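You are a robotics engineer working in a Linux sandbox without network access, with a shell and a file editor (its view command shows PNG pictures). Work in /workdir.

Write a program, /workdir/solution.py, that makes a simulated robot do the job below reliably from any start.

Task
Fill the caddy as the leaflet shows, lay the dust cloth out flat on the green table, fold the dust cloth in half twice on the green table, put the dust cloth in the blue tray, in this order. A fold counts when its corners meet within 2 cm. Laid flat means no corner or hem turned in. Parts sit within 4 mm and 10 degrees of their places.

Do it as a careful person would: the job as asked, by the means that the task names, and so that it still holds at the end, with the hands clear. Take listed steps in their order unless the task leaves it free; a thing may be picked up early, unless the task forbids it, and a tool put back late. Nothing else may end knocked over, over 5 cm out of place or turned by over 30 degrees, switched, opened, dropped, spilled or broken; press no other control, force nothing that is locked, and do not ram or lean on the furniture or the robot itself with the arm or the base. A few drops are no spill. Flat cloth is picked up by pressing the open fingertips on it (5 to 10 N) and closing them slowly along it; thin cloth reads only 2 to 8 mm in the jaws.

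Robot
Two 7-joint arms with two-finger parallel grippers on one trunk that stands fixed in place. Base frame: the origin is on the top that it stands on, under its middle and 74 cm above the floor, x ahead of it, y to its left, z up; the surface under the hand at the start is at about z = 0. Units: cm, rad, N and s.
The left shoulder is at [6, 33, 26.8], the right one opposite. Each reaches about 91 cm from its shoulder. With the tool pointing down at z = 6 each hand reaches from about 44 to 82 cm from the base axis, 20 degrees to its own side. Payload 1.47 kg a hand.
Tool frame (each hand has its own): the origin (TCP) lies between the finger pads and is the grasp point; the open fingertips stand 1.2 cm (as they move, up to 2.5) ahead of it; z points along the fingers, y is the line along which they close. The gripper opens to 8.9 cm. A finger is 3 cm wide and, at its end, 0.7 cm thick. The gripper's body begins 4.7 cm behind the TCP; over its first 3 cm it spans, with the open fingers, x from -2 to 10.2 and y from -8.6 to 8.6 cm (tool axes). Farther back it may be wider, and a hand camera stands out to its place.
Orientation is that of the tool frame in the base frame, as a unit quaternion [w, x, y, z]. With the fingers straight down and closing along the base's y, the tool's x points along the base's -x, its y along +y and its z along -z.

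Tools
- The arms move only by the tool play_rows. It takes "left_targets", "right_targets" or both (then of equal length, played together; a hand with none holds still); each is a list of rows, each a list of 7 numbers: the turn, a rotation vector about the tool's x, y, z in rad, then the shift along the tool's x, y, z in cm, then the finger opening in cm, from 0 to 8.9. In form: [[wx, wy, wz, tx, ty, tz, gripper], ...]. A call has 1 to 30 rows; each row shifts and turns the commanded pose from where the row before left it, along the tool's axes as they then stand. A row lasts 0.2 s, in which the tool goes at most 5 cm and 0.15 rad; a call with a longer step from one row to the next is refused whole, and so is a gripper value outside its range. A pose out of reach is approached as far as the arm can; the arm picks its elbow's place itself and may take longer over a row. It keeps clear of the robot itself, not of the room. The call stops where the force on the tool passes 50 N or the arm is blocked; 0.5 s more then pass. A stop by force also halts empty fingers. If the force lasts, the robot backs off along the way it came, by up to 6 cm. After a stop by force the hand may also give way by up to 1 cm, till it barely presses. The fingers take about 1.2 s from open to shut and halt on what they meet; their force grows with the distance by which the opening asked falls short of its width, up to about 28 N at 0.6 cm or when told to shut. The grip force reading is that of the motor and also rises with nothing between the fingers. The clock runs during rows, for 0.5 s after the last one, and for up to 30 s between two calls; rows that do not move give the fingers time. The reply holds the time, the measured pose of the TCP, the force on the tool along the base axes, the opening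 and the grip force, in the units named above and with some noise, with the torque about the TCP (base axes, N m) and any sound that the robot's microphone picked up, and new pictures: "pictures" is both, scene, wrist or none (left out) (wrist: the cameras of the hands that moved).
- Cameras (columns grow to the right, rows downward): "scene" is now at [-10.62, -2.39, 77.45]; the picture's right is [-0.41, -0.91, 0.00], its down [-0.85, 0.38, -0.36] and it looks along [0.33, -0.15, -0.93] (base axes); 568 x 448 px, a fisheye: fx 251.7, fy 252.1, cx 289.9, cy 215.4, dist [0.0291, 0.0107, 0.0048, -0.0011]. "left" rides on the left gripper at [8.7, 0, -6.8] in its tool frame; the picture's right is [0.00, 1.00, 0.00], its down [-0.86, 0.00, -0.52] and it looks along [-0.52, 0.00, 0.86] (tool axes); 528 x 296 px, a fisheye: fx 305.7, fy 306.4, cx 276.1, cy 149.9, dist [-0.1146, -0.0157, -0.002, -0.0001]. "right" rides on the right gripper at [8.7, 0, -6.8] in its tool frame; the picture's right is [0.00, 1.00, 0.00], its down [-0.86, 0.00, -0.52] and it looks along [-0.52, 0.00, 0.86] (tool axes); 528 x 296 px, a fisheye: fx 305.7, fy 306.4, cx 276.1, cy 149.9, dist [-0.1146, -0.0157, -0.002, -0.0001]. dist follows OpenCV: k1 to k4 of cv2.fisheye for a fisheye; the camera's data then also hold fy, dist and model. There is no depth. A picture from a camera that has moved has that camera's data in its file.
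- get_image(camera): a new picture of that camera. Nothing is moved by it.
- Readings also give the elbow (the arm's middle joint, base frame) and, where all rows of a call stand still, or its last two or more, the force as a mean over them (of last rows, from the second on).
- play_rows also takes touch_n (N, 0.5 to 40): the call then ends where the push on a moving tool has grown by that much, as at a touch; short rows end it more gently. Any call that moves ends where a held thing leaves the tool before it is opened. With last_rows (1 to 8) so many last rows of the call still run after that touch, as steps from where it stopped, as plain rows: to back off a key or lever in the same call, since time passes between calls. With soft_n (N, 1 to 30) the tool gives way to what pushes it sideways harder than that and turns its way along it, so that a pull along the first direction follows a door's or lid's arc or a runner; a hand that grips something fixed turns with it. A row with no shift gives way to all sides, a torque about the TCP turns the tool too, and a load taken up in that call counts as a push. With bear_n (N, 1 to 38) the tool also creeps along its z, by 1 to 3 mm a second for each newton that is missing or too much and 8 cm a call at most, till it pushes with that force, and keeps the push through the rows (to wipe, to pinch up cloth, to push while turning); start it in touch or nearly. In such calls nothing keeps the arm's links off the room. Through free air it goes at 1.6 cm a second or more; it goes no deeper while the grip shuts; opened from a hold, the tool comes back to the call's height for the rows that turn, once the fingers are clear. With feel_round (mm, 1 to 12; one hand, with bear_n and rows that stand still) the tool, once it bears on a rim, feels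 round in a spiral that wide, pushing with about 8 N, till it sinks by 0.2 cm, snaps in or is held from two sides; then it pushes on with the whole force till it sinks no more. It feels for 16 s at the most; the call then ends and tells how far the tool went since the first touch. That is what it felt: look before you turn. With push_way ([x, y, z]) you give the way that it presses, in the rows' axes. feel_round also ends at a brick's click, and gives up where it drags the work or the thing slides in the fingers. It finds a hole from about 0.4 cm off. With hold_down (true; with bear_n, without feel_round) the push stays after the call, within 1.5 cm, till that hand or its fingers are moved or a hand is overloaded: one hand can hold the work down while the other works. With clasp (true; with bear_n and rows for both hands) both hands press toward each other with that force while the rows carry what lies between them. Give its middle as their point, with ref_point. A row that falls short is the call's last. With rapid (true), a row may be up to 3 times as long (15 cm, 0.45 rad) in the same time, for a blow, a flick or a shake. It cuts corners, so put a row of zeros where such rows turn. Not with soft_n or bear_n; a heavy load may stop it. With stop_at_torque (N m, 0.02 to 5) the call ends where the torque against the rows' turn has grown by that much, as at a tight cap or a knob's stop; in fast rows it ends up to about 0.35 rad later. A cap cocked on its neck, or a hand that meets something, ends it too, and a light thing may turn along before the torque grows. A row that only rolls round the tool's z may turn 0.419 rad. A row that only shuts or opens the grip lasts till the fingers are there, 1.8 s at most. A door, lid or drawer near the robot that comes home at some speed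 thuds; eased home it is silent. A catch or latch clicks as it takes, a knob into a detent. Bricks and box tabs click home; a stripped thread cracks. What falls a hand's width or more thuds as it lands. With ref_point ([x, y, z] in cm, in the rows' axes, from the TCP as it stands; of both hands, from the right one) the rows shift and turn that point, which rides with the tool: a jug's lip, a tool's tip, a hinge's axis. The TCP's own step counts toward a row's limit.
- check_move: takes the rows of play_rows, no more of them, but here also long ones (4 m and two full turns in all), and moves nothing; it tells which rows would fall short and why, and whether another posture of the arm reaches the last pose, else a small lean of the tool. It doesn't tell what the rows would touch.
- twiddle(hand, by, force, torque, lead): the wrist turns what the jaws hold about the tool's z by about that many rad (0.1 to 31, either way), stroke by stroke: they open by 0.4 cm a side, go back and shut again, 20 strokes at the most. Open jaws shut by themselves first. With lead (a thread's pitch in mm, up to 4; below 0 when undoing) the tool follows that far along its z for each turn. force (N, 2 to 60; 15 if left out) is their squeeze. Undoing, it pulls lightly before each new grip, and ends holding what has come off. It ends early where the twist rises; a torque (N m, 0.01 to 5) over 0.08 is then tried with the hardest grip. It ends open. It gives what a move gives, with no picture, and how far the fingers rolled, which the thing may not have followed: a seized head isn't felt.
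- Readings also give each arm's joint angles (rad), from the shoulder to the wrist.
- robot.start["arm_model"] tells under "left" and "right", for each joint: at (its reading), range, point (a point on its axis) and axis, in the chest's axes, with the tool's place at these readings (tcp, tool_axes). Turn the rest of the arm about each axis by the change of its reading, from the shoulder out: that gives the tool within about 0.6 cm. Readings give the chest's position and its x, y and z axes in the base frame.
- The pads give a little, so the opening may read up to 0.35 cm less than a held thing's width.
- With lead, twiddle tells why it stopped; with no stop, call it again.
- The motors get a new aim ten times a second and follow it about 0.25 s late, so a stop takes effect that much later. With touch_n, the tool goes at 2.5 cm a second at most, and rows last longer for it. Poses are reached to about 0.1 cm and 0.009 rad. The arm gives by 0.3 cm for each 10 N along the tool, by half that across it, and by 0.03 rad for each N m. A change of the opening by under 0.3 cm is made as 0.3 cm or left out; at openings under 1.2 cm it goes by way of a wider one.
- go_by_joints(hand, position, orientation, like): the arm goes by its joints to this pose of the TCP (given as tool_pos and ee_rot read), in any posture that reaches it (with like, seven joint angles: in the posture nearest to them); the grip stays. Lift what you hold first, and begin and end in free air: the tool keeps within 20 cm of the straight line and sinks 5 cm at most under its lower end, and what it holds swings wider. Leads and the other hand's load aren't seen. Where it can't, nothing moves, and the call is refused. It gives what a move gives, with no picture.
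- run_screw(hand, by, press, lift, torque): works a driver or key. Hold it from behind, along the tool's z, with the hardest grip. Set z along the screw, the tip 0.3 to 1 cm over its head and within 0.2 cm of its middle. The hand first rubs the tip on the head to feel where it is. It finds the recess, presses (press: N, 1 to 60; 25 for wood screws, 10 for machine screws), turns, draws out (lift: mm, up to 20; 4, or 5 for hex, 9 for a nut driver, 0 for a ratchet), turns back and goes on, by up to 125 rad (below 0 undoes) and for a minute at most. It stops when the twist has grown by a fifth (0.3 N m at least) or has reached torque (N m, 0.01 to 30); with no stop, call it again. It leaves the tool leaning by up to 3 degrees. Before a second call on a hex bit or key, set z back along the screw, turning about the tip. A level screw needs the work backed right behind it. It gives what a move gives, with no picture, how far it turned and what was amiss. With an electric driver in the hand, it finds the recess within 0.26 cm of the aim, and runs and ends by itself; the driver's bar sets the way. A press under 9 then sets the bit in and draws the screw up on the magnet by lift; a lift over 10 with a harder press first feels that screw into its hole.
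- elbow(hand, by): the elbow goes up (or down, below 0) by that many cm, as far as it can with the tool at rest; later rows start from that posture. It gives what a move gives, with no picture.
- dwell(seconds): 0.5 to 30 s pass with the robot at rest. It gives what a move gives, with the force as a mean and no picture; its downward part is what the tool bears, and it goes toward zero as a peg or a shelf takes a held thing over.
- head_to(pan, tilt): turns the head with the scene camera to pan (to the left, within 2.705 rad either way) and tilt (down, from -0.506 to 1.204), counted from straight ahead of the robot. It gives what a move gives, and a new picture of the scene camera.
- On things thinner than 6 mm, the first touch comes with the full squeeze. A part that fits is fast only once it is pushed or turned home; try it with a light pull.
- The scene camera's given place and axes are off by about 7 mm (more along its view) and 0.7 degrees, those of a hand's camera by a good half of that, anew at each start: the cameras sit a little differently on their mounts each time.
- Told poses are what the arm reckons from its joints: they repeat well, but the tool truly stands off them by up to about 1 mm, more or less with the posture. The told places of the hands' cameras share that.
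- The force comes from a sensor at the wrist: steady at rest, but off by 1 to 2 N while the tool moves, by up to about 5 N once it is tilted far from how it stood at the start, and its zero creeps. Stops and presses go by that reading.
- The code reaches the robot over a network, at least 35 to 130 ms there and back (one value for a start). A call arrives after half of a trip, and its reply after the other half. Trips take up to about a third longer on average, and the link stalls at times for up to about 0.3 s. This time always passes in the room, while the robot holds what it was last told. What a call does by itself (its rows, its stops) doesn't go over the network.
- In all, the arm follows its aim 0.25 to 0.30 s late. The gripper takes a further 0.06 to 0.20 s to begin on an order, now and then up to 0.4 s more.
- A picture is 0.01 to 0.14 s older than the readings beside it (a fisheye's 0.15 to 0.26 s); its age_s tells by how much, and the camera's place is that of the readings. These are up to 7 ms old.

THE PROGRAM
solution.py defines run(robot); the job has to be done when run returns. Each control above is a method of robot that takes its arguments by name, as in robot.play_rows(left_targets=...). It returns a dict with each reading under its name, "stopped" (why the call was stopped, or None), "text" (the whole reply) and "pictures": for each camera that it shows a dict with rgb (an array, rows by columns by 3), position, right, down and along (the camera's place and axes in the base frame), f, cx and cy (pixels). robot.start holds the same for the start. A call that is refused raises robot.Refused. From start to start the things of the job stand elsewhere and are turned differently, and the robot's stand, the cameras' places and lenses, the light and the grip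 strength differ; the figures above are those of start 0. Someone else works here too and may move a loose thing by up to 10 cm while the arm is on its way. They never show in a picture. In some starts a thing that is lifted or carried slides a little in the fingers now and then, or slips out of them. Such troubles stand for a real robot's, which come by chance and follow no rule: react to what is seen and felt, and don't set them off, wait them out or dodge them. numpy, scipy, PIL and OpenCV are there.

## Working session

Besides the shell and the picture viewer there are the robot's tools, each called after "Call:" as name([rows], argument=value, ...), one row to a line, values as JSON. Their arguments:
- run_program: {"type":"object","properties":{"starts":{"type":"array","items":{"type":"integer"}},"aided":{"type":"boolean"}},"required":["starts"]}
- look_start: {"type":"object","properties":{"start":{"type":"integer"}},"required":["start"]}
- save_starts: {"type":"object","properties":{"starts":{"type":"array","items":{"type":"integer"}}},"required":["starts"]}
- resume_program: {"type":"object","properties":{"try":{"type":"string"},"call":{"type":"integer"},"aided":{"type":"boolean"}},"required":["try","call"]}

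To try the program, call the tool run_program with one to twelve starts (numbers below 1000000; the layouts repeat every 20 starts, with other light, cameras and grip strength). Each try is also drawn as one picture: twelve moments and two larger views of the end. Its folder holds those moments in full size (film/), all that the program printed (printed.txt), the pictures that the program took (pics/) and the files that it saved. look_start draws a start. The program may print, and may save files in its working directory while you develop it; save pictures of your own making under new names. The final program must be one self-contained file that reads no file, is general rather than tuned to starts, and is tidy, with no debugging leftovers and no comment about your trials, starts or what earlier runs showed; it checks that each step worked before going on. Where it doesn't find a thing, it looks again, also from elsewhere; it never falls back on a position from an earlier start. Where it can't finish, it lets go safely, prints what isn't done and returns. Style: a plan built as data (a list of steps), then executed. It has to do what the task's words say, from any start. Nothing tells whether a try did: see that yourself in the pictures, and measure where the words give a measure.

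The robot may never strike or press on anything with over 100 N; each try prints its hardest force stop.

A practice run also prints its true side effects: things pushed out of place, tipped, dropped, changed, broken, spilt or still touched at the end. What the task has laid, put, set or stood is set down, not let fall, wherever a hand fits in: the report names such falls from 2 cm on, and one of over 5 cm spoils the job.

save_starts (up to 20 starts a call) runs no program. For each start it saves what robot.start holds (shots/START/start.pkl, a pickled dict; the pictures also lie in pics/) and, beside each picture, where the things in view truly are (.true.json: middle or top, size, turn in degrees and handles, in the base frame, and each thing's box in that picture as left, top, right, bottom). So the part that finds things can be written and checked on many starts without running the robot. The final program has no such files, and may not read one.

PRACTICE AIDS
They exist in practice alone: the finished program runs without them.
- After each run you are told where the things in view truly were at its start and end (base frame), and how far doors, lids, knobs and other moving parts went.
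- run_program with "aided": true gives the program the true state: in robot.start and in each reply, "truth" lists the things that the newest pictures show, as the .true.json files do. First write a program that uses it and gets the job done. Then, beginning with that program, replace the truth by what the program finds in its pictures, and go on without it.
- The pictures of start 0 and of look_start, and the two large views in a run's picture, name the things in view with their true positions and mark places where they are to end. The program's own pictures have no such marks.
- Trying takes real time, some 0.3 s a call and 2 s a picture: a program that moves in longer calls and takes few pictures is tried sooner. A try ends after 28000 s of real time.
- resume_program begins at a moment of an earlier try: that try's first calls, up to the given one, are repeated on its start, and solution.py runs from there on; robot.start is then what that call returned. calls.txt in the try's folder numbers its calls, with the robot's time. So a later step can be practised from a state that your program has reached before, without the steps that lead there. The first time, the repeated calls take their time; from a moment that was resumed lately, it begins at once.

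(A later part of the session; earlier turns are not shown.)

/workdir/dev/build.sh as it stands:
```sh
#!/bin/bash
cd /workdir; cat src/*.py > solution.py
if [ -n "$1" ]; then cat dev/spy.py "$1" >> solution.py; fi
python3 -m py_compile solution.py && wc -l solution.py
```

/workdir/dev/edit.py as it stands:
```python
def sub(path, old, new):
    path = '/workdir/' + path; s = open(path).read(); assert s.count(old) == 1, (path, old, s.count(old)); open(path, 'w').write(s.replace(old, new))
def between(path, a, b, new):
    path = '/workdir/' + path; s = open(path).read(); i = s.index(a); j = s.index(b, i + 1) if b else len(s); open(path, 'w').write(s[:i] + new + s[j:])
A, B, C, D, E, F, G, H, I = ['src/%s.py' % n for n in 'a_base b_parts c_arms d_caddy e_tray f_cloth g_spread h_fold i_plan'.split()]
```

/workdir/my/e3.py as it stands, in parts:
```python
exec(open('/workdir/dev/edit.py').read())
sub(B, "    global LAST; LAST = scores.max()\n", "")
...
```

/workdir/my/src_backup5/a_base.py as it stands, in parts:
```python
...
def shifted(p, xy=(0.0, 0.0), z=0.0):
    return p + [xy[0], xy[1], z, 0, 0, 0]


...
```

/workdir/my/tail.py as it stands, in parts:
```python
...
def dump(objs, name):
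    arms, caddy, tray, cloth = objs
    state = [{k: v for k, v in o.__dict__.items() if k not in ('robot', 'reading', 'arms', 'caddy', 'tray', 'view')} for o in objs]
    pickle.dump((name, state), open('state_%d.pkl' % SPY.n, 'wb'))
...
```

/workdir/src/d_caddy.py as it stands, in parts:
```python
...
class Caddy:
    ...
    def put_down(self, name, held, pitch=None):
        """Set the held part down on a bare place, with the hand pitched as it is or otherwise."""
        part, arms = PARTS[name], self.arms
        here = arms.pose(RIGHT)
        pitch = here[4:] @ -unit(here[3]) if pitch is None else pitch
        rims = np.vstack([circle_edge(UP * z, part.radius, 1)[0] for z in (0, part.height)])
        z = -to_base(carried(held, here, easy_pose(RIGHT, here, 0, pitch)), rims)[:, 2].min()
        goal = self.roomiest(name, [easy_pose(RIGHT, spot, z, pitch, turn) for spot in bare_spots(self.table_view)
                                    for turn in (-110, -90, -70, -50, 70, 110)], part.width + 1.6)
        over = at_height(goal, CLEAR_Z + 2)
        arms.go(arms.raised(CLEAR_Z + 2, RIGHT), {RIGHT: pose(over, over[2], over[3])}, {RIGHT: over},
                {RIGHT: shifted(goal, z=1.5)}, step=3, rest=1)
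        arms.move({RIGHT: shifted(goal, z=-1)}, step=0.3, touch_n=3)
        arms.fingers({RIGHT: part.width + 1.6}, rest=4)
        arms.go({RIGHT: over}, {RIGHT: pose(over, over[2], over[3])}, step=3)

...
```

```bash
cd /workdir && grep -v PIC runs/056_start73/log.txt | awk '($1>=19 && $1<=36) || ($1>=134 && $1<=172)' | sed 's/stow>//; s/place>//; s/ F\[[^]]*\]//' | cut -c1-120; cat dev/elbows.py
```

```text
19 pick>fingers t32 r[37.0,-52.6,5.8,217.8,-0.0,0.1] w4.49 e[10,-36,56] 
20 rise t33 r[37.0,-52.6,20.0,217.8,-0.0,0.1] w4.49 e[4,-28,56] 
21  t40 r[37.1,-52.8,14.2,57.6,-33.1,-52.4] w4.49 e[18,-12,44] 
22  t42 r[37.6,-52.8,6.3,57.6,-30.6,-48.8] w4.49 e[22,-19,47] 
23 fingers t44 r[37.6,-52.7,6.2,57.3,-30.4,-48.5] w8.88 e[22,-19,48] 
24 rise t45 r[37.8,-51.9,19.4,57.4,-32.8,-52.4] w8.88 e[15,-20,52] 
25 mind_elbows t46 r[37.8,-51.9,19.4,57.4,-32.9,-52.4] w8.88 e[14,-28,55]  right hand out of reach, approached as far as
26  t49 r[37.1,-52.7,20.0,57.5,0.1,0.2] w8.88 e[-6,-51,48] 
27 pick>mind_elbows t50 r[37.1,-52.6,20.0,57.6,-0.2,0.0] w8.88 e[-1,-37,56]  right hand out of reach, approached as far 
28 pick t52 r[45.7,-56.1,17.6,83.2,-0.0,-0.2] w3.4 e[12,-35,56] 
30 pick>survey>rise t55 r[45.8,-56.1,40.0,83.1,0.2,-0.2] w3.4 e[9,-37,56] 
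31 pick>survey t58 r[28.0,-78.1,42.0,150.2,21.4,-12.3] w3.4 e[-10,-47,47] 
33 pick>survey>mind_elbows t59 r[28.0,-78.0,42.0,150.4,21.3,-12.3] w3.4 e[-4,-38,54]  right hand out of reach, approache
34 pick>survey t61 r[30.1,-55.0,42.1,179.9,25.0,0.1] w3.4 e[-16,-47,42] 
36 pick>survey>mind_elbows t63 r[30.1,-55.1,42.1,179.9,25.0,0.1] w3.4 e[-16,-39,47]  right hand out of reach, approached
134 pick t220 r[39.7,-50.0,12.7,243.7,-10.6,-21.5] w6.05 e[8,-34,56] 
136 pick t222 r[39.9,-50.0,11.7,235.9,-13.2,-19.9] w6.05 e[10,-34,56] 
137 pick t226 r[39.9,-50.0,3.2,236.1,-13.6,-19.9] w6.05 e[17,-35,55] 
138 pick>fingers t228 r[39.9,-50.0,3.2,236.1,-13.6,-19.9] w4.53 e[17,-35,55] 
139 put_down t234 r[39.9,-22.1,12.6,148.1,46.7,-29.1] w4.53 e[-10,-18,46] 
140 put_down t236 r[39.9,-22.1,7.8,148.1,46.7,-29.0] w4.53 e[-8,-13,44] 
141 put_down t237 r[40.0,-21.9,6.4,148.1,46.7,-29.0] w4.53 e[-8,-12,43]  the force on the tool changed by as much 
142 put_down>fingers t239 r[40.0,-22.0,6.4,148.1,46.7,-29.1] w6.12 e[-8,-12,43] 
143 put_down>mind_elbows t241 r[40.0,-22.1,6.4,147.8,46.6,-29.2] w6.12 e[8,-26,56]  right hand out of reach, approached 
144 put_down t244 r[40.0,-21.9,20.0,147.8,0.1,-0.1] w6.12 e[15,-56,43] 
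145 pick>survey>rise t246 r[40.0,-22.0,40.0,148.0,0.1,-0.0] w6.12 e[15,-51,49] 
146 pick>survey>mind_elbows t248 r[40.0,-21.9,40.0,148.0,-0.0,-0.1] w6.12 e[1,-37,56]  right hand out of reach, approach
147 pick>survey t251 r[28.0,-78.0,42.0,150.0,21.7,-12.4] w6.12 e[-11,-51,44] 
149 pick>survey>mind_elbows t253 r[28.1,-78.0,42.0,150.0,21.7,-12.4] w6.12 e[-4,-39,54]  right hand out of reach, approa
150 pick>survey t255 r[29.9,-55.0,42.0,179.8,25.0,-0.2] w6.12 e[-16,-46,43] 
152 pick>survey>mind_elbows t257 r[29.9,-55.0,41.9,179.8,25.0,-0.2] w6.12 e[-16,-38,47]  right hand out of reach, approa
153 pick>survey t259 r[29.8,-36.0,40.0,180.2,20.1,-0.1] w6.12 e[-14,-48,43] 
155 pick>mind_elbows t260 r[29.8,-36.0,40.0,180.2,20.1,-0.1] w6.12 e[-17,-40,44]  right hand out of reach, approached as
156 pick t263 r[40.0,-22.1,11.0,187.7,-0.4,0.1] w6.12 e[8,-40,56] 
158 pick t265 r[40.1,-22.0,10.0,187.6,0.2,0.0] w6.12 e[9,-39,56] 
159 pick t267 r[40.1,-22.0,5.8,188.1,0.2,0.0] w6.12 e[11,-34,56] 
160 pick>fingers t269 r[40.1,-22.0,5.8,188.1,0.2,0.0] w4.49 e[11,-34,56] 
161 bring_over_seat t270 r[40.2,-22.1,10.5,188.1,0.2,0.0] w4.49 e[9,-40,56] 
162 bring_over_seat t274 r[29.2,-68.2,10.6,228.4,0.1,0.3] w4.49 e[-8,-52,45] 
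164 let_in>mind_elbows t276 r[29.2,-68.1,10.6,228.5,-0.0,-0.0] w4.49 e[8,-39,56]  right hand out of reach, approached as
165 let_in t278 r[29.0,-68.0,8.8,228.0,0.0,0.5] w4.49 e[6,-41,55] 
166 let_in t279 r[28.9,-68.1,8.8,228.5,0.4,0.0] w4.49 e[7,-41,55] 
167 let_in t282 r[29.0,-68.1,6.4,228.5,0.5,0.1] w4.49 e[6,-44,55]  the force on the tool changed by as much 
168 fingers t284 r[29.0,-68.1,6.4,228.5,0.4,0.0] w5.47 e[6,-44,55] 
169 rise t285 r[29.0,-68.1,10.6,228.5,0.5,-0.0] w5.47 e[8,-39,56] 
170 is_seated t286 r[31.1,-65.9,18.0,228.4,0.5,0.2] w5.47 e[13,-30,56] 
172 pick t290 r[44.9,-69.8,11.0,136.9,-0.1,-0.1] w6.55 e[27,-33,48] 
import re,sys,glob,numpy as np,collections
# clearance of right upper arm / forearm from the leaflet's top corner region
worst=collections.defaultdict(list)
for d in sorted(sum([glob.glob('/workdir/runs/'+a+'*') for a in sys.argv[1:]],[])):
    for l in open(d+'/log.txt'):
        m=re.search(r' r\[([^\]]*)\] F\S* w\S* e\[([^\]]*)\]',l)
        if not m: continue
        p=np.array(m.group(1).split(','),float); e=np.array(m.group(2).split(','),float)
        seg=np.linspace((6,-33,26.8),e,30)
        top=np.linspace((3,-48,26.5),(3,-90,26.5),60)
        gap=np.linalg.norm(seg[:,None]-top[None],axis=2).min()
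        worst[l.split()[1].split('>',1)[-1] if 0 else '>'.join(l.split()[1].split('>')[-2:])].append((round(gap,1),d.split('/')[-1],l.split()[0],p[:4].tolist(),e.tolist()))
for k,v in sorted(worst.items(),key=lambda kv:min(kv[1])[0]):
    if min(v)[0]<12.5: print(k,len(v),sum(x[0]<12.5 for x in v),min(v))
```

```bash
cd /workdir && python3 - <<'EOF'
exec(open('/workdir/dev/edit.py').read())
sub(D, "shifted(goal, z=-1)}, step=0.3, touch_n=3)", "shifted(goal, z=-2.5)}, step=0.3, touch_n=3)")
EOF
(cat dev/tail_full.py; echo "FRESH_STARTS = 1") > my/tail.py; dev/build.sh my/tail.py
```

```text
1845 solution.py
```

Call:
run_program(starts=[66,40,42,76,49,33], aided=true)

```text
start 66: the program crashed; ended at 20 s after 11 calls; force stops 0; side effects: none; picture: runs/057_start66/film.png
truly, at the start (base frame, cm): touch-up caddy middle [21.1, -56.6, 2.7], turned 92.0 degrees; green paint sample middle [29.3, -76.5, 3.0], turned -38.0 degrees; blue paint sample middle [34.5, -64.3, 3.0], turned -23.0 degrees; yellow paint sample middle [38.5, -74.9, 3.0], turned 95.0 degrees; small tape roll middle [34.3, -44.5, 1.2], turned -70.0 degrees; round sash brush middle [41.0, -58.0, 6.9], turned 90.0 degrees; dust cloth middle [29.9, -31.1, 2.2], its own corners [[35.0, -19.1, 0.1], [25.2, -20.6, 0.1], [21.4, -27.0, 0.1], [31.0, -39.4, 0.1]], 24% lying open; green table top [19.0, -25.0, 0.0], turned 90.0 degrees; blue tray top [26.4, 14.4, 0.4], turned 95.0 degrees; leaflet middle [1.4, -72.0, 13.3], turned 93.0 degrees; blue tray middle [26.4, 14.4, 1.8], turned 95.0 degrees
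truly, at the end (base frame, cm): touch-up caddy middle [21.1, -56.6, 2.7], turned 92.0 degrees; green paint sample middle [29.3, -76.5, 3.0], turned -38.0 degrees; blue paint sample middle [34.5, -64.3, 3.0], turned -23.0 degrees; yellow paint sample middle [38.5, -74.9, 3.0], turned 95.0 degrees; small tape roll middle [34.3, -44.5, 1.2], turned -70.0 degrees; round sash brush middle [41.0, -58.0, 6.9], turned 90.0 degrees; dust cloth middle [29.9, -31.1, 2.2], its own corners [[35.0, -19.1, 0.1], [25.2, -20.6, 0.1], [21.4, -27.0, 0.1], [31.0, -39.4, 0.1]], 24% lying open; green table top [19.0, -25.0, 0.0], turned 90.0 degrees; blue tray top [26.4, 14.4, 0.4], turned 95.0 degrees; leaflet middle [1.4, -72.0, 13.3], turned 93.0 degrees; blue tray middle [26.4, 14.4, 1.8], turned 95.0 degrees
-1 troubles; 
Traceback (most recent call last):
  File "solution.py", line 1842, in run
    try: real_run(SPY)
         ~~~~~~~~^^^^^
  File "solution.py", line 1726, in run
    if attempt(name, action):
       ~~~~~~~^^^^^^^^^^^^^^
  File "solution.py", line 1712, in attempt
    action()
    ~~~~~~^^
  File "solution.py", line 1832, in step
    dump(objs, name); note('>>', name)
    ~~~~^^^^^^^^^^^^
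  File "solution.py", line 1819, in dump
    pickle.dump((name, state), open('state_%d.pkl' % SPY.n, 'wb'))
    ~~~~~~~~~~~^^^^^^^^^^^^^^^^^^^^^^^^^^^^^^^^^^^^^^^^^^^^^^^^^^^
_pickle.PicklingError: Can't pickle <class '<run_path>.View'>: import of module '<run_path>' failed

start 40: the program crashed; ended at 19 s after 11 calls; force stops 0; side effects: none; picture: runs/057_start40/film.png
truly, at the start (base frame, cm): touch-up caddy middle [26.7, -72.2, 2.7], turned 82.0 degrees; green paint sample middle [40.2, -74.8, 3.0], turned 171.0 degrees; blue paint sample middle [47.4, -72.9, 3.0], turned 151.0 degrees; yellow paint sample middle [27.0, -48.6, 3.0], turned 2.0 degrees; small tape roll middle [51.1, -54.0, 1.2], turned -79.0 degrees; round sash brush middle [46.0, -63.0, 6.9], turned 90.0 degrees; dust cloth middle [33.1, -25.4, 2.4], its own corners [[36.5, -13.3, 0.4], [27.0, -15.5, 1.7], [22.8, -23.0, 0.1], [36.8, -32.9, 0.1]], 22% lying open; green table top [24.0, -30.0, 0.0], turned 90.0 degrees; blue tray top [26.5, 8.8, 0.4], turned 116.0 degrees; leaflet middle [7.3, -74.4, 13.3], turned 89.0 degrees; blue tray middle [26.5, 8.8, 1.8], turned 116.0 degrees
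truly, at the end (base frame, cm): touch-up caddy middle [26.7, -72.2, 2.7], turned 82.0 degrees; green paint sample middle [40.2, -74.8, 3.0], turned 171.0 degrees; blue paint sample middle [47.4, -72.9, 3.0], turned 151.0 degrees; yellow paint sample middle [27.0, -48.6, 3.0], turned 2.0 degrees; small tape roll middle [51.1, -54.0, 1.2], turned -79.0 degrees; round sash brush middle [46.0, -63.0, 6.9], turned 90.0 degrees; dust cloth middle [33.1, -25.4, 2.4], its own corners [[36.5, -13.3, 0.4], [27.0, -15.5, 1.7], [22.8, -23.0, 0.1], [36.8, -32.9, 0.1]], 22% lying open; green table top [24.0, -30.0, 0.0], turned 90.0 degrees; blue tray top [26.5, 8.8, 0.4], turned 116.0 degrees; leaflet middle [7.3, -74.4, 13.3], turned 89.0 degrees; blue tray middle [26.5, 8.8, 1.8], turned 116.0 degrees
-1 troubles; 
Traceback (most recent call last):
  File "solution.py", line 1842, in run
    try: real_run(SPY)
         ~~~~~~~~^^^^^
  File "solution.py", line 1726, in run
    if attempt(name, action):
       ~~~~~~~^^^^^^^^^^^^^^
  File "solution.py", line 1712, in attempt
    action()
    ~~~~~~^^
  File "solution.py", line 1832, in step
    dump(objs, name); note('>>', name)
    ~~~~^^^^^^^^^^^^
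  File "solution.py", line 1819, in dump
    pickle.dump((name, state), open('state_%d.pkl' % SPY.n, 'wb'))
    ~~~~~~~~~~~^^^^^^^^^^^^^^^^^^^^^^^^^^^^^^^^^^^^^^^^^^^^^^^^^^^
_pickle.PicklingError: Can't pickle <class '<run_path>.View'>: import of module '<run_path>' failed

start 42: the program crashed; ended at 24 s after 14 calls; force stops 0; side effects: none; picture: runs/057_start42/film.png
truly, at the start (base frame, cm): touch-up caddy middle [24.6, -72.6, 2.7], turned 81.0 degrees; green paint sample middle [48.9, -56.8, 3.0], turned -151.0 degrees; blue paint sample middle [36.8, -76.6, 3.0], turned 170.0 degrees; yellow paint sample middle [47.7, -81.2, 3.0], turned 69.0 degrees; small tape roll middle [30.8, -92.2, 1.2], turned -123.0 degrees; round sash brush middle [46.0, -63.0, 6.9], turned 90.0 degrees; dust cloth middle [30.4, -30.3, 2.3], its own corners [[42.2, -20.5, 1.0], [29.6, -17.8, 0.1], [23.8, -23.6, 0.3], [30.2, -38.3, 0.1]], 24% lying open; green table top [24.0, -30.0, 0.0], turned 90.0 degrees; blue tray top [30.3, 8.7, 0.4], turned 86.0 degrees; leaflet middle [5.1, -79.0, 13.3], turned 90.0 degrees; blue tray middle [30.3, 8.7, 1.8], turned 86.0 degrees
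truly, at the end (base frame, cm): touch-up caddy middle [24.6, -72.6, 2.7], turned 81.0 degrees; green paint sample middle [48.9, -56.8, 3.0], turned -151.0 degrees; blue paint sample middle [36.8, -76.6, 3.0], turned 170.0 degrees; yellow paint sample middle [47.7, -81.2, 3.0], turned 69.0 degrees; small tape roll middle [30.8, -92.2, 1.2], turned -123.0 degrees; round sash brush middle [46.0, -63.0, 6.9], turned 90.0 degrees; dust cloth middle [30.4, -30.3, 2.3], its own corners [[42.2, -20.5, 1.0], [29.6, -17.8, 0.1], [23.8, -23.6, 0.3], [30.2, -38.3, 0.1]], 24% lying open; green table top [24.0, -30.0, 0.0], turned 90.0 degrees; blue tray top [30.3, 8.7, 0.4], turned 86.0 degrees; leaflet middle [5.1, -79.0, 13.3], turned 90.0 degrees; blue tray middle [30.3, 8.7, 1.8], turned 86.0 degrees
-1 troubles; 
Traceback (most recent call last):
  File "solution.py", line 1842, in run
    try: real_run(SPY)
         ~~~~~~~~^^^^^
  File "solution.py", line 1726, in run
    if attempt(name, action):
       ~~~~~~~^^^^^^^^^^^^^^
  File "solution.py", line 1712, in attempt
    action()
    ~~~~~~^^
  File "solution.py", line 1832, in step
    dump(objs, name); note('>>', name)
    ~~~~^^^^^^^^^^^^
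  File "solution.py", line 1819, in dump
    pickle.dump((name, state), open('state_%d.pkl' % SPY.n, 'wb'))
    ~~~~~~~~~~~^^^^^^^^^^^^^^^^^^^^^^^^^^^^^^^^^^^^^^^^^^^^^^^^^^^
_pickle.PicklingError: Can't pickle <class '<run_path>.View'>: import of module '<run_path>' failed

start 76: the program crashed; ended at 22 s after 12 calls; force stops 0; side effects: none; picture: runs/057_start76/film.png
truly, at the start (base frame, cm): touch-up caddy middle [40.8, -41.4, 2.7], turned 172.0 degrees; green paint sample middle [35.4, -60.4, 3.0], turned -166.0 degrees; blue paint sample middle [17.2, -43.3, 3.0], turned -70.0 degrees; yellow paint sample middle [40.8, -71.7, 3.0], turned 167.0 degrees; small tape roll middle [22.9, -62.9, 1.2], turned 73.0 degrees; round sash brush middle [46.0, -53.0, 6.9], turned 90.0 degrees; dust cloth middle [27.6, -17.3, 2.3], its own corners [[34.5, -6.6, 0.2], [23.1, -8.9, 0.1], [20.9, -11.8, 0.1], [25.7, -27.4, 0.2]], 22% lying open; green table top [24.0, -20.0, 0.0], turned 90.0 degrees; blue tray top [25.4, 12.3, 0.4], turned 79.0 degrees; leaflet middle [5.2, -69.0, 13.3], turned 90.0 degrees; blue tray middle [25.4, 12.3, 1.8], turned 79.0 degrees
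truly, at the end (base frame, cm): touch-up caddy middle [40.8, -41.4, 2.7], turned 172.0 degrees; green paint sample middle [35.4, -60.4, 3.0], turned -166.0 degrees; blue paint sample middle [17.2, -43.3, 3.0], turned -70.0 degrees; yellow paint sample middle [40.8, -71.7, 3.0], turned 167.0 degrees; small tape roll middle [22.9, -62.9, 1.2], turned 73.0 degrees; round sash brush middle [46.0, -53.0, 6.9], turned 90.0 degrees; dust cloth middle [27.6, -17.3, 2.3], its own corners [[34.5, -6.6, 0.2], [23.1, -8.9, 0.1], [20.9, -11.8, 0.1], [25.7, -27.4, 0.2]], 22% lying open; green table top [24.0, -20.0, 0.0], turned 90.0 degrees; blue tray top [25.4, 12.3, 0.4], turned 79.0 degrees; blue tray middle [25.4, 12.3, 1.8], turned 79.0 degrees
-1 troubles; 
Traceback (most recent call last):
  File "solution.py", line 1842, in run
    try: real_run(SPY)
         ~~~~~~~~^^^^^
  File "solution.py", line 1726, in run
    if attempt(name, action):
       ~~~~~~~^^^^^^^^^^^^^^
  File "solution.py", line 1712, in attempt
    action()
    ~~~~~~^^
  File "solution.py", line 1832, in step
    dump(objs, name); note('>>', name)
    ~~~~^^^^^^^^^^^^
  File "solution.py", line 1819, in dump
    pickle.dump((name, state), open('state_%d.pkl' % SPY.n, 'wb'))
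    ~~~~~~~~~~~^^^^^^^^^^^^^^^^^^^^^^^^^^^^^^^^^^^^^^^^^^^^^^^^^^^
_pickle.PicklingError: Can't pickle <class '<run_path>.View'>: import of module '<run_path>' failed

start 49: the program crashed; ended at 24 s after 14 calls; force stops 0; side effects: none; picture: runs/057_start49/film.png
truly, at the start (base frame, cm): touch-up caddy middle [24.0, -63.8, 2.7], turned 96.0 degrees; green paint sample middle [42.6, -38.0, 3.0], turned 178.0 degrees; blue paint sample middle [48.7, -63.2, 3.0], turned 91.0 degrees; yellow paint sample middle [50.3, -42.5, 3.0], turned 164.0 degrees; small tape roll middle [41.6, -66.5, 1.2], turned 4.0 degrees; round sash brush middle [46.0, -53.0, 6.9], turned 90.0 degrees; dust cloth middle [31.2, -20.7, 2.1], its own corners [[34.4, -8.9, 1.5], [25.4, -12.1, 0.1], [24.5, -16.8, 0.1], [34.1, -30.1, 1.3]], 23% lying open; green table top [24.0, -20.0, 0.0], turned 90.0 degrees; blue tray top [25.1, 10.3, 0.4], turned 105.0 degrees; leaflet middle [5.4, -69.1, 13.3], turned 91.0 degrees; blue tray middle [25.1, 10.3, 1.8], turned 105.0 degrees
truly, at the end (base frame, cm): touch-up caddy middle [24.0, -63.8, 2.7], turned 96.0 degrees; green paint sample middle [42.6, -38.0, 3.0], turned 178.0 degrees; blue paint sample middle [48.7, -63.2, 3.0], turned 91.0 degrees; yellow paint sample middle [50.3, -42.5, 3.0], turned 164.0 degrees; small tape roll middle [41.6, -66.5, 1.2], turned 4.0 degrees; round sash brush middle [46.0, -53.0, 6.9], turned 90.0 degrees; dust cloth middle [31.2, -20.7, 2.1], its own corners [[34.4, -8.9, 1.5], [25.4, -12.1, 0.1], [24.5, -16.8, 0.1], [34.1, -30.1, 1.3]], 23% lying open; green table top [24.0, -20.0, 0.0], turned 90.0 degrees; blue tray top [25.1, 10.3, 0.4], turned 105.0 degrees; leaflet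 middle [5.4, -69.1, 13.3], turned 91.0 degrees; blue tray middle [25.1, 10.3, 1.8], turned 105.0 degrees
-1 troubles; 
Traceback (most recent call last):
  File "solution.py", line 1842, in run
    try: real_run(SPY)
         ~~~~~~~~^^^^^
  File "solution.py", line 1726, in run
    if attempt(name, action):
       ~~~~~~~^^^^^^^^^^^^^^
  File "solution.py", line 1712, in attempt
    action()
    ~~~~~~^^
  File "solution.py", line 1832, in step
    dump(objs, name); note('>>', name)
    ~~~~^^^^^^^^^^^^
  File "solution.py", line 1819, in dump
    pickle.dump((name, state), open('state_%d.pkl' % SPY.n, 'wb'))
    ~~~~~~~~~~~^^^^^^^^^^^^^^^^^^^^^^^^^^^^^^^^^^^^^^^^^^^^^^^^^^^
_pickle.PicklingError: Can't pickle <class '<run_path>.View'>: import of module '<run_path>' failed

start 33: the program crashed; ended at 20 s after 11 calls; force stops 0; side effects: none; picture: runs/057_start33/film.png
truly, at the start (base frame, cm): touch-up caddy middle [25.3, -74.0, 2.7], turned -98.0 degrees; green paint sample middle [37.0, -52.6, 3.0], turned 24.0 degrees; blue paint sample middle [45.0, -58.3, 3.0], turned -87.0 degrees; yellow paint sample middle [40.8, -44.0, 3.0], turned -90.0 degrees; small tape roll middle [44.8, -69.6, 1.2], turned 114.0 degrees; round sash brush middle [46.0, -53.0, 6.9], turned 90.0 degrees; dust cloth middle [24.0, -17.0, 2.2], its own corners [[30.5, -5.0, 1.2], [19.1, -7.1, 0.1], [16.0, -13.7, 0.1], [23.4, -25.2, 1.9]], 22% lying open; green table top [24.0, -20.0, 0.0], turned 90.0 degrees; blue tray top [27.8, 11.5, 0.4], turned 79.0 degrees; leaflet middle [5.2, -69.0, 13.3], turned 90.0 degrees; blue tray middle [27.8, 11.5, 1.8], turned 79.0 degrees
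truly, at the end (base frame, cm): touch-up caddy middle [25.3, -74.0, 2.7], turned -98.0 degrees; green paint sample middle [37.0, -52.6, 3.0], turned 24.0 degrees; blue paint sample middle [45.0, -58.3, 3.0], turned -87.0 degrees; yellow paint sample middle [40.8, -44.0, 3.0], turned -90.0 degrees; small tape roll middle [44.8, -69.6, 1.2], turned 114.0 degrees; round sash brush middle [46.0, -53.0, 6.9], turned 90.0 degrees; dust cloth middle [24.0, -17.0, 2.2], its own corners [[30.5, -5.0, 1.2], [19.1, -7.1, 0.1], [16.0, -13.7, 0.1], [23.4, -25.2, 1.9]], 22% lying open; green table top [24.0, -20.0, 0.0], turned 90.0 degrees; blue tray top [27.8, 11.5, 0.4], turned 79.0 degrees; leaflet middle [5.2, -69.0, 13.3], turned 90.0 degrees; blue tray middle [27.8, 11.5, 1.8], turned 79.0 degrees
-1 troubles; 
Traceback (most recent call last):
  File "solution.py", line 1842, in run
    try: real_run(SPY)
         ~~~~~~~~^^^^^
  File "solution.py", line 1726, in run
    if attempt(name, action):
       ~~~~~~~^^^^^^^^^^^^^^
  File "solution.py", line 1712, in attempt
    action()
    ~~~~~~^^
  File "solution.py", line 1832, in step
    dump(objs, name); note('>>', name)
    ~~~~^^^^^^^^^^^^
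  File "solution.py", line 1819, in dump
    pickle.dump((name, state), open('state_%d.pkl' % SPY.n, 'wb'))
    ~~~~~~~~~~~^^^^^^^^^^^^^^^^^^^^^^^^^^^^^^^^^^^^^^^^^^^^^^^^^^^
_pickle.PicklingError: Can't pickle <class '<run_path>.View'>: import of module '<run_path>' failed
```

```bash
cd /workdir && sed -i "s/'tray', 'view')/'tray', 'view', 'table_view')/" dev/tail_full.py && (cat dev/tail_full.py; echo "FRESH_STARTS = 1") > my/tail.py; dev/build.sh my/tail.py; grep -c table_view dev/tail_full.py
```

```text
1845 solution.py
1
```

Call:
run_program(starts=[66,40,42,76,49,33], aided=true)

```text
start 66: the program ran to its end; ended at 705 s after 351 calls; force stops 0; side effects: none; picture: runs/058_start66/film.png
truly, at the start (base frame, cm): touch-up caddy middle [21.1, -56.6, 2.7], turned 92.0 degrees; green paint sample middle [29.3, -76.5, 3.0], turned -38.0 degrees; blue paint sample middle [34.5, -64.3, 3.0], turned -23.0 degrees; yellow paint sample middle [38.5, -74.9, 3.0], turned 95.0 degrees; small tape roll middle [34.3, -44.5, 1.2], turned -70.0 degrees; round sash brush middle [41.0, -58.0, 6.9], turned 90.0 degrees; dust cloth middle [29.9, -31.1, 2.2], its own corners [[35.0, -19.1, 0.1], [25.2, -20.6, 0.1], [21.4, -27.0, 0.1], [31.0, -39.4, 0.1]], 24% lying open; green table top [19.0, -25.0, 0.0], turned 90.0 degrees; blue tray top [26.4, 14.4, 0.4], turned 95.0 degrees; leaflet middle [1.4, -72.0, 13.3], turned 93.0 degrees; blue tray middle [26.4, 14.4, 1.8], turned 95.0 degrees
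truly, at the end (base frame, cm): touch-up caddy middle [19.3, -56.7, 2.7], turned 99.0 degrees; green paint sample middle [17.6, -63.3, 3.6], turned -40.0 degrees; blue paint sample middle [16.6, -57.2, 3.6], turned -6.0 degrees; yellow paint sample middle [15.4, -51.2, 3.6], turned 98.0 degrees; small tape roll middle [23.3, -61.5, 3.8], turned -12.0 degrees; round sash brush middle [37.0, -80.9, 0.9], turned -72.0 degrees; dust cloth middle [29.9, -31.4, 2.1], its own corners [[35.0, -19.1, 0.1], [25.2, -20.6, 0.1], [21.3, -27.0, 0.1], [31.0, -39.5, 0.1]], 25% lying open; green table top [19.0, -25.0, 0.0], turned 90.0 degrees; blue tray top [26.4, 14.4, 0.4], turned 95.0 degrees; blue tray middle [26.4, 14.4, 1.8], turned 95.0 degrees; leaflet middle [1.4, -72.0, 13.3], turned 93.0 degrees
2 troubles; Not done: put the brush in the caddy; take the right hand aside; measure the tray and the table; mak

start 40: the program ran to its end; ended at 868 s after 416 calls; force stops 0; side effects: none; picture: runs/058_start40/film.png
truly, at the start (base frame, cm): touch-up caddy middle [26.7, -72.2, 2.7], turned 82.0 degrees; green paint sample middle [40.2, -74.8, 3.0], turned 171.0 degrees; blue paint sample middle [47.4, -72.9, 3.0], turned 151.0 degrees; yellow paint sample middle [27.0, -48.6, 3.0], turned 2.0 degrees; small tape roll middle [51.1, -54.0, 1.2], turned -79.0 degrees; round sash brush middle [46.0, -63.0, 6.9], turned 90.0 degrees; dust cloth middle [33.1, -25.4, 2.4], its own corners [[36.5, -13.3, 0.4], [27.0, -15.5, 1.7], [22.8, -23.0, 0.1], [36.8, -32.9, 0.1]], 22% lying open; green table top [24.0, -30.0, 0.0], turned 90.0 degrees; blue tray top [26.5, 8.8, 0.4], turned 116.0 degrees; leaflet middle [7.3, -74.4, 13.3], turned 89.0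 degrees; blue tray middle [26.5, 8.8, 1.8], turned 116.0 degrees
truly, at the end (base frame, cm): touch-up caddy middle [25.6, -71.9, 2.7], turned 85.0 degrees; green paint sample middle [22.3, -77.8, 3.6], turned 164.0 degrees; blue paint sample middle [22.8, -71.5, 3.6], turned 94.0 degrees; yellow paint sample middle [23.1, -65.4, 3.6], turned 6.0 degrees; small tape roll middle [28.5, -77.6, 3.8], turned -25.0 degrees; round sash brush middle [29.3, -66.0, 6.9], turned 19.0 degrees; dust cloth middle [27.0, 7.6, 0.8], its own corners [[19.7, -3.1, 0.5], [19.8, -2.5, 1.2], [19.6, -2.9, 0.7], [20.1, -3.7, 0.7]], 27% lying open; green table top [24.0, -30.0, 0.0], turned 90.0 degrees; blue tray top [26.3, 8.8, 0.4], turned 116.0 degrees; leaflet middle [7.3, -74.4, 13.3], turned 89.0 degrees; blue tray middle [26.3, 8.8, 1.8], turned 116.0 degrees
0 troubles; The job is done.

start 42: the program ran to its end; ended at 873 s after 405 calls; force stops 0; side effects: none; picture: runs/058_start42/film.png
truly, at the start (base frame, cm): touch-up caddy middle [24.6, -72.6, 2.7], turned 81.0 degrees; green paint sample middle [48.9, -56.8, 3.0], turned -151.0 degrees; blue paint sample middle [36.8, -76.6, 3.0], turned 170.0 degrees; yellow paint sample middle [47.7, -81.2, 3.0], turned 69.0 degrees; small tape roll middle [30.8, -92.2, 1.2], turned -123.0 degrees; round sash brush middle [46.0, -63.0, 6.9], turned 90.0 degrees; dust cloth middle [30.4, -30.3, 2.3], its own corners [[42.2, -20.5, 1.0], [29.6, -17.8, 0.1], [23.8, -23.6, 0.3], [30.2, -38.3, 0.1]], 24% lying open; green table top [24.0, -30.0, 0.0], turned 90.0 degrees; blue tray top [30.3, 8.7, 0.4], turned 86.0 degrees; leaflet middle [5.1, -79.0, 13.3], turned 90.0 degrees; blue tray middle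 [30.3, 8.7, 1.8], turned 86.0 degrees
truly, at the end (base frame, cm): touch-up caddy middle [23.6, -72.3, 2.7], turned 84.0 degrees; green paint sample middle [20.2, -78.2, 3.6], turned -137.0 degrees; blue paint sample middle [20.9, -71.9, 3.6], turned 143.0 degrees; yellow paint sample middle [21.3, -65.7, 3.6], turned 68.0 degrees; small tape roll middle [26.4, -78.1, 3.8], turned -80.0 degrees; round sash brush middle [27.6, -66.6, 6.9], turned 64.0 degrees; dust cloth middle [29.8, 8.6, 0.8], its own corners [[18.8, 1.5, 0.5], [19.2, 2.6, 1.4], [19.0, 2.4, 0.8], [18.8, 1.0, 0.7]], 27% lying open; green table top [24.0, -30.0, 0.0], turned 90.0 degrees; blue tray top [30.3, 9.0, 0.4], turned 87.0 degrees; blue tray middle [30.3, 9.0, 1.8], turned 87.0 degrees
0 troubles; The job is done.

start 76: the program ran to its end; ended at 775 s after 375 calls; force stops 0; side effects: none; picture: runs/058_start76/film.png
truly, at the start (base frame, cm): touch-up caddy middle [40.8, -41.4, 2.7], turned 172.0 degrees; green paint sample middle [35.4, -60.4, 3.0], turned -166.0 degrees; blue paint sample middle [17.2, -43.3, 3.0], turned -70.0 degrees; yellow paint sample middle [40.8, -71.7, 3.0], turned 167.0 degrees; small tape roll middle [22.9, -62.9, 1.2], turned 73.0 degrees; round sash brush middle [46.0, -53.0, 6.9], turned 90.0 degrees; dust cloth middle [27.6, -17.3, 2.3], its own corners [[34.5, -6.6, 0.2], [23.1, -8.9, 0.1], [20.9, -11.8, 0.1], [25.7, -27.4, 0.2]], 22% lying open; green table top [24.0, -20.0, 0.0], turned 90.0 degrees; blue tray top [25.4, 12.3, 0.4], turned 79.0 degrees; leaflet middle [5.2, -69.0, 13.3], turned 90.0 degrees; blue tray middle [25.4, 12.3, 1.8], turned 79.0 degrees
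truly, at the end (base frame, cm): touch-up caddy middle [40.8, -41.4, 2.7], turned 172.0 degrees; green paint sample middle [46.5, -44.9, 3.6], turned -167.0 degrees; blue paint sample middle [40.4, -44.1, 3.6], turned -70.0 degrees; yellow paint sample middle [34.3, -43.4, 3.6], turned -174.0 degrees; small tape roll middle [46.8, -38.7, 3.8], turned 22.0 degrees; round sash brush middle [35.2, -37.2, 6.9], turned 90.0 degrees; dust cloth middle [35.6, 22.5, 1.0], its own corners [[23.6, 16.9, 0.5], [24.2, 18.0, 1.3], [24.0, 17.1, 0.8], [23.6, 16.8, 0.6]], 25% lying open; green table top [24.0, -20.0, 0.0], turned 90.0 degrees; blue tray top [33.1, 26.5, 0.4], turned 90.0 degrees; blue tray middle [33.1, 26.5, 1.8], turned 90.0 degrees; leaflet middle [5.2, -69.0, 13.3], turned 90.0 degrees
3 troubles; Not done: make room for the cloth; lay the cloth flat; fold the cloth in half; fold the cloth in hal

start 49: the program ran to its end; ended at 956 s after 450 calls; force stops 0; side effects: none; picture: runs/058_start49/film.png
truly, at the start (base frame, cm): touch-up caddy middle [24.0, -63.8, 2.7], turned 96.0 degrees; green paint sample middle [42.6, -38.0, 3.0], turned 178.0 degrees; blue paint sample middle [48.7, -63.2, 3.0], turned 91.0 degrees; yellow paint sample middle [50.3, -42.5, 3.0], turned 164.0 degrees; small tape roll middle [41.6, -66.5, 1.2], turned 4.0 degrees; round sash brush middle [46.0, -53.0, 6.9], turned 90.0 degrees; dust cloth middle [31.2, -20.7, 2.1], its own corners [[34.4, -8.9, 1.5], [25.4, -12.1, 0.1], [24.5, -16.8, 0.1], [34.1, -30.1, 1.3]], 23% lying open; green table top [24.0, -20.0, 0.0], turned 90.0 degrees; blue tray top [25.1, 10.3, 0.4], turned 105.0 degrees; leaflet middle [5.4, -69.1, 13.3], turned 91.0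 degrees; blue tray middle [25.1, 10.3, 1.8], turned 105.0 degrees
truly, at the end (base frame, cm): touch-up caddy middle [22.8, -64.0, 2.7], turned 101.0 degrees; green paint sample middle [21.2, -70.6, 3.6], turned 163.0 degrees; blue paint sample middle [20.0, -64.6, 3.6], turned 36.0 degrees; yellow paint sample middle [18.7, -58.3, 3.6], turned 114.0 degrees; small tape roll middle [27.1, -68.7, 3.8], turned 64.0 degrees; round sash brush middle [24.9, -57.2, 6.9], turned 40.0 degrees; dust cloth middle [25.0, 9.6, 0.8], its own corners [[17.1, -0.7, 0.5], [16.5, 0.4, 1.0], [16.6, 0.2, 0.8], [17.5, -1.4, 0.6]], 27% lying open; green table top [24.0, -20.0, 0.0], turned 90.0 degrees; blue tray top [25.0, 10.2, 0.4], turned 105.0 degrees; leaflet middle [5.4, -69.1, 13.3], turned 91.0 degrees; blue tray middle [25.0, 10.2, 1.8], turned 105.0 degrees
0 troubles; The job is done.

start 33: the program ran to its end; ended at 1428 s after 680 calls; force stops 0; side effects: none; picture: runs/058_start33/film.png
truly, at the start (base frame, cm): touch-up caddy middle [25.3, -74.0, 2.7], turned -98.0 degrees; green paint sample middle [37.0, -52.6, 3.0], turned 24.0 degrees; blue paint sample middle [45.0, -58.3, 3.0], turned -87.0 degrees; yellow paint sample middle [40.8, -44.0, 3.0], turned -90.0 degrees; small tape roll middle [44.8, -69.6, 1.2], turned 114.0 degrees; round sash brush middle [46.0, -53.0, 6.9], turned 90.0 degrees; dust cloth middle [24.0, -17.0, 2.2], its own corners [[30.5, -5.0, 1.2], [19.1, -7.1, 0.1], [16.0, -13.7, 0.1], [23.4, -25.2, 1.9]], 22% lying open; green table top [24.0, -20.0, 0.0], turned 90.0 degrees; blue tray top [27.8, 11.5, 0.4], turned 79.0 degrees; leaflet middle [5.2, -69.0, 13.3], turned 90.0 degrees; blue tray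 middle [27.8, 11.5, 1.8], turned 79.0 degrees
truly, at the end (base frame, cm): touch-up caddy middle [25.3, -74.0, 2.7], turned -98.0 degrees; green paint sample middle [29.1, -68.1, 3.6], turned -57.0 degrees; blue paint sample middle [28.1, -74.3, 3.6], turned -87.0 degrees; yellow paint sample middle [27.2, -80.5, 3.6], turned -85.0 degrees; small tape roll middle [22.8, -68.1, 3.8], turned -157.0 degrees; round sash brush middle [21.2, -79.5, 6.9], turned 90.0 degrees; dust cloth middle [27.5, 10.8, 0.8], its own corners [[16.0, 5.4, 0.5], [16.0, 6.4, 1.1], [15.7, 6.1, 0.8], [15.8, 4.9, 0.7]], 27% lying open; green table top [24.0, -20.0, 0.0], turned 90.0 degrees; blue tray top [27.8, 11.7, 0.4], turned 79.0 degrees; leaflet middle [5.2, -69.0, 13.3], turned 90.0 degrees; blue tray middle [27.8, 11.7, 1.8], turned 79.0 degrees
1 troubles; The job is done.
```

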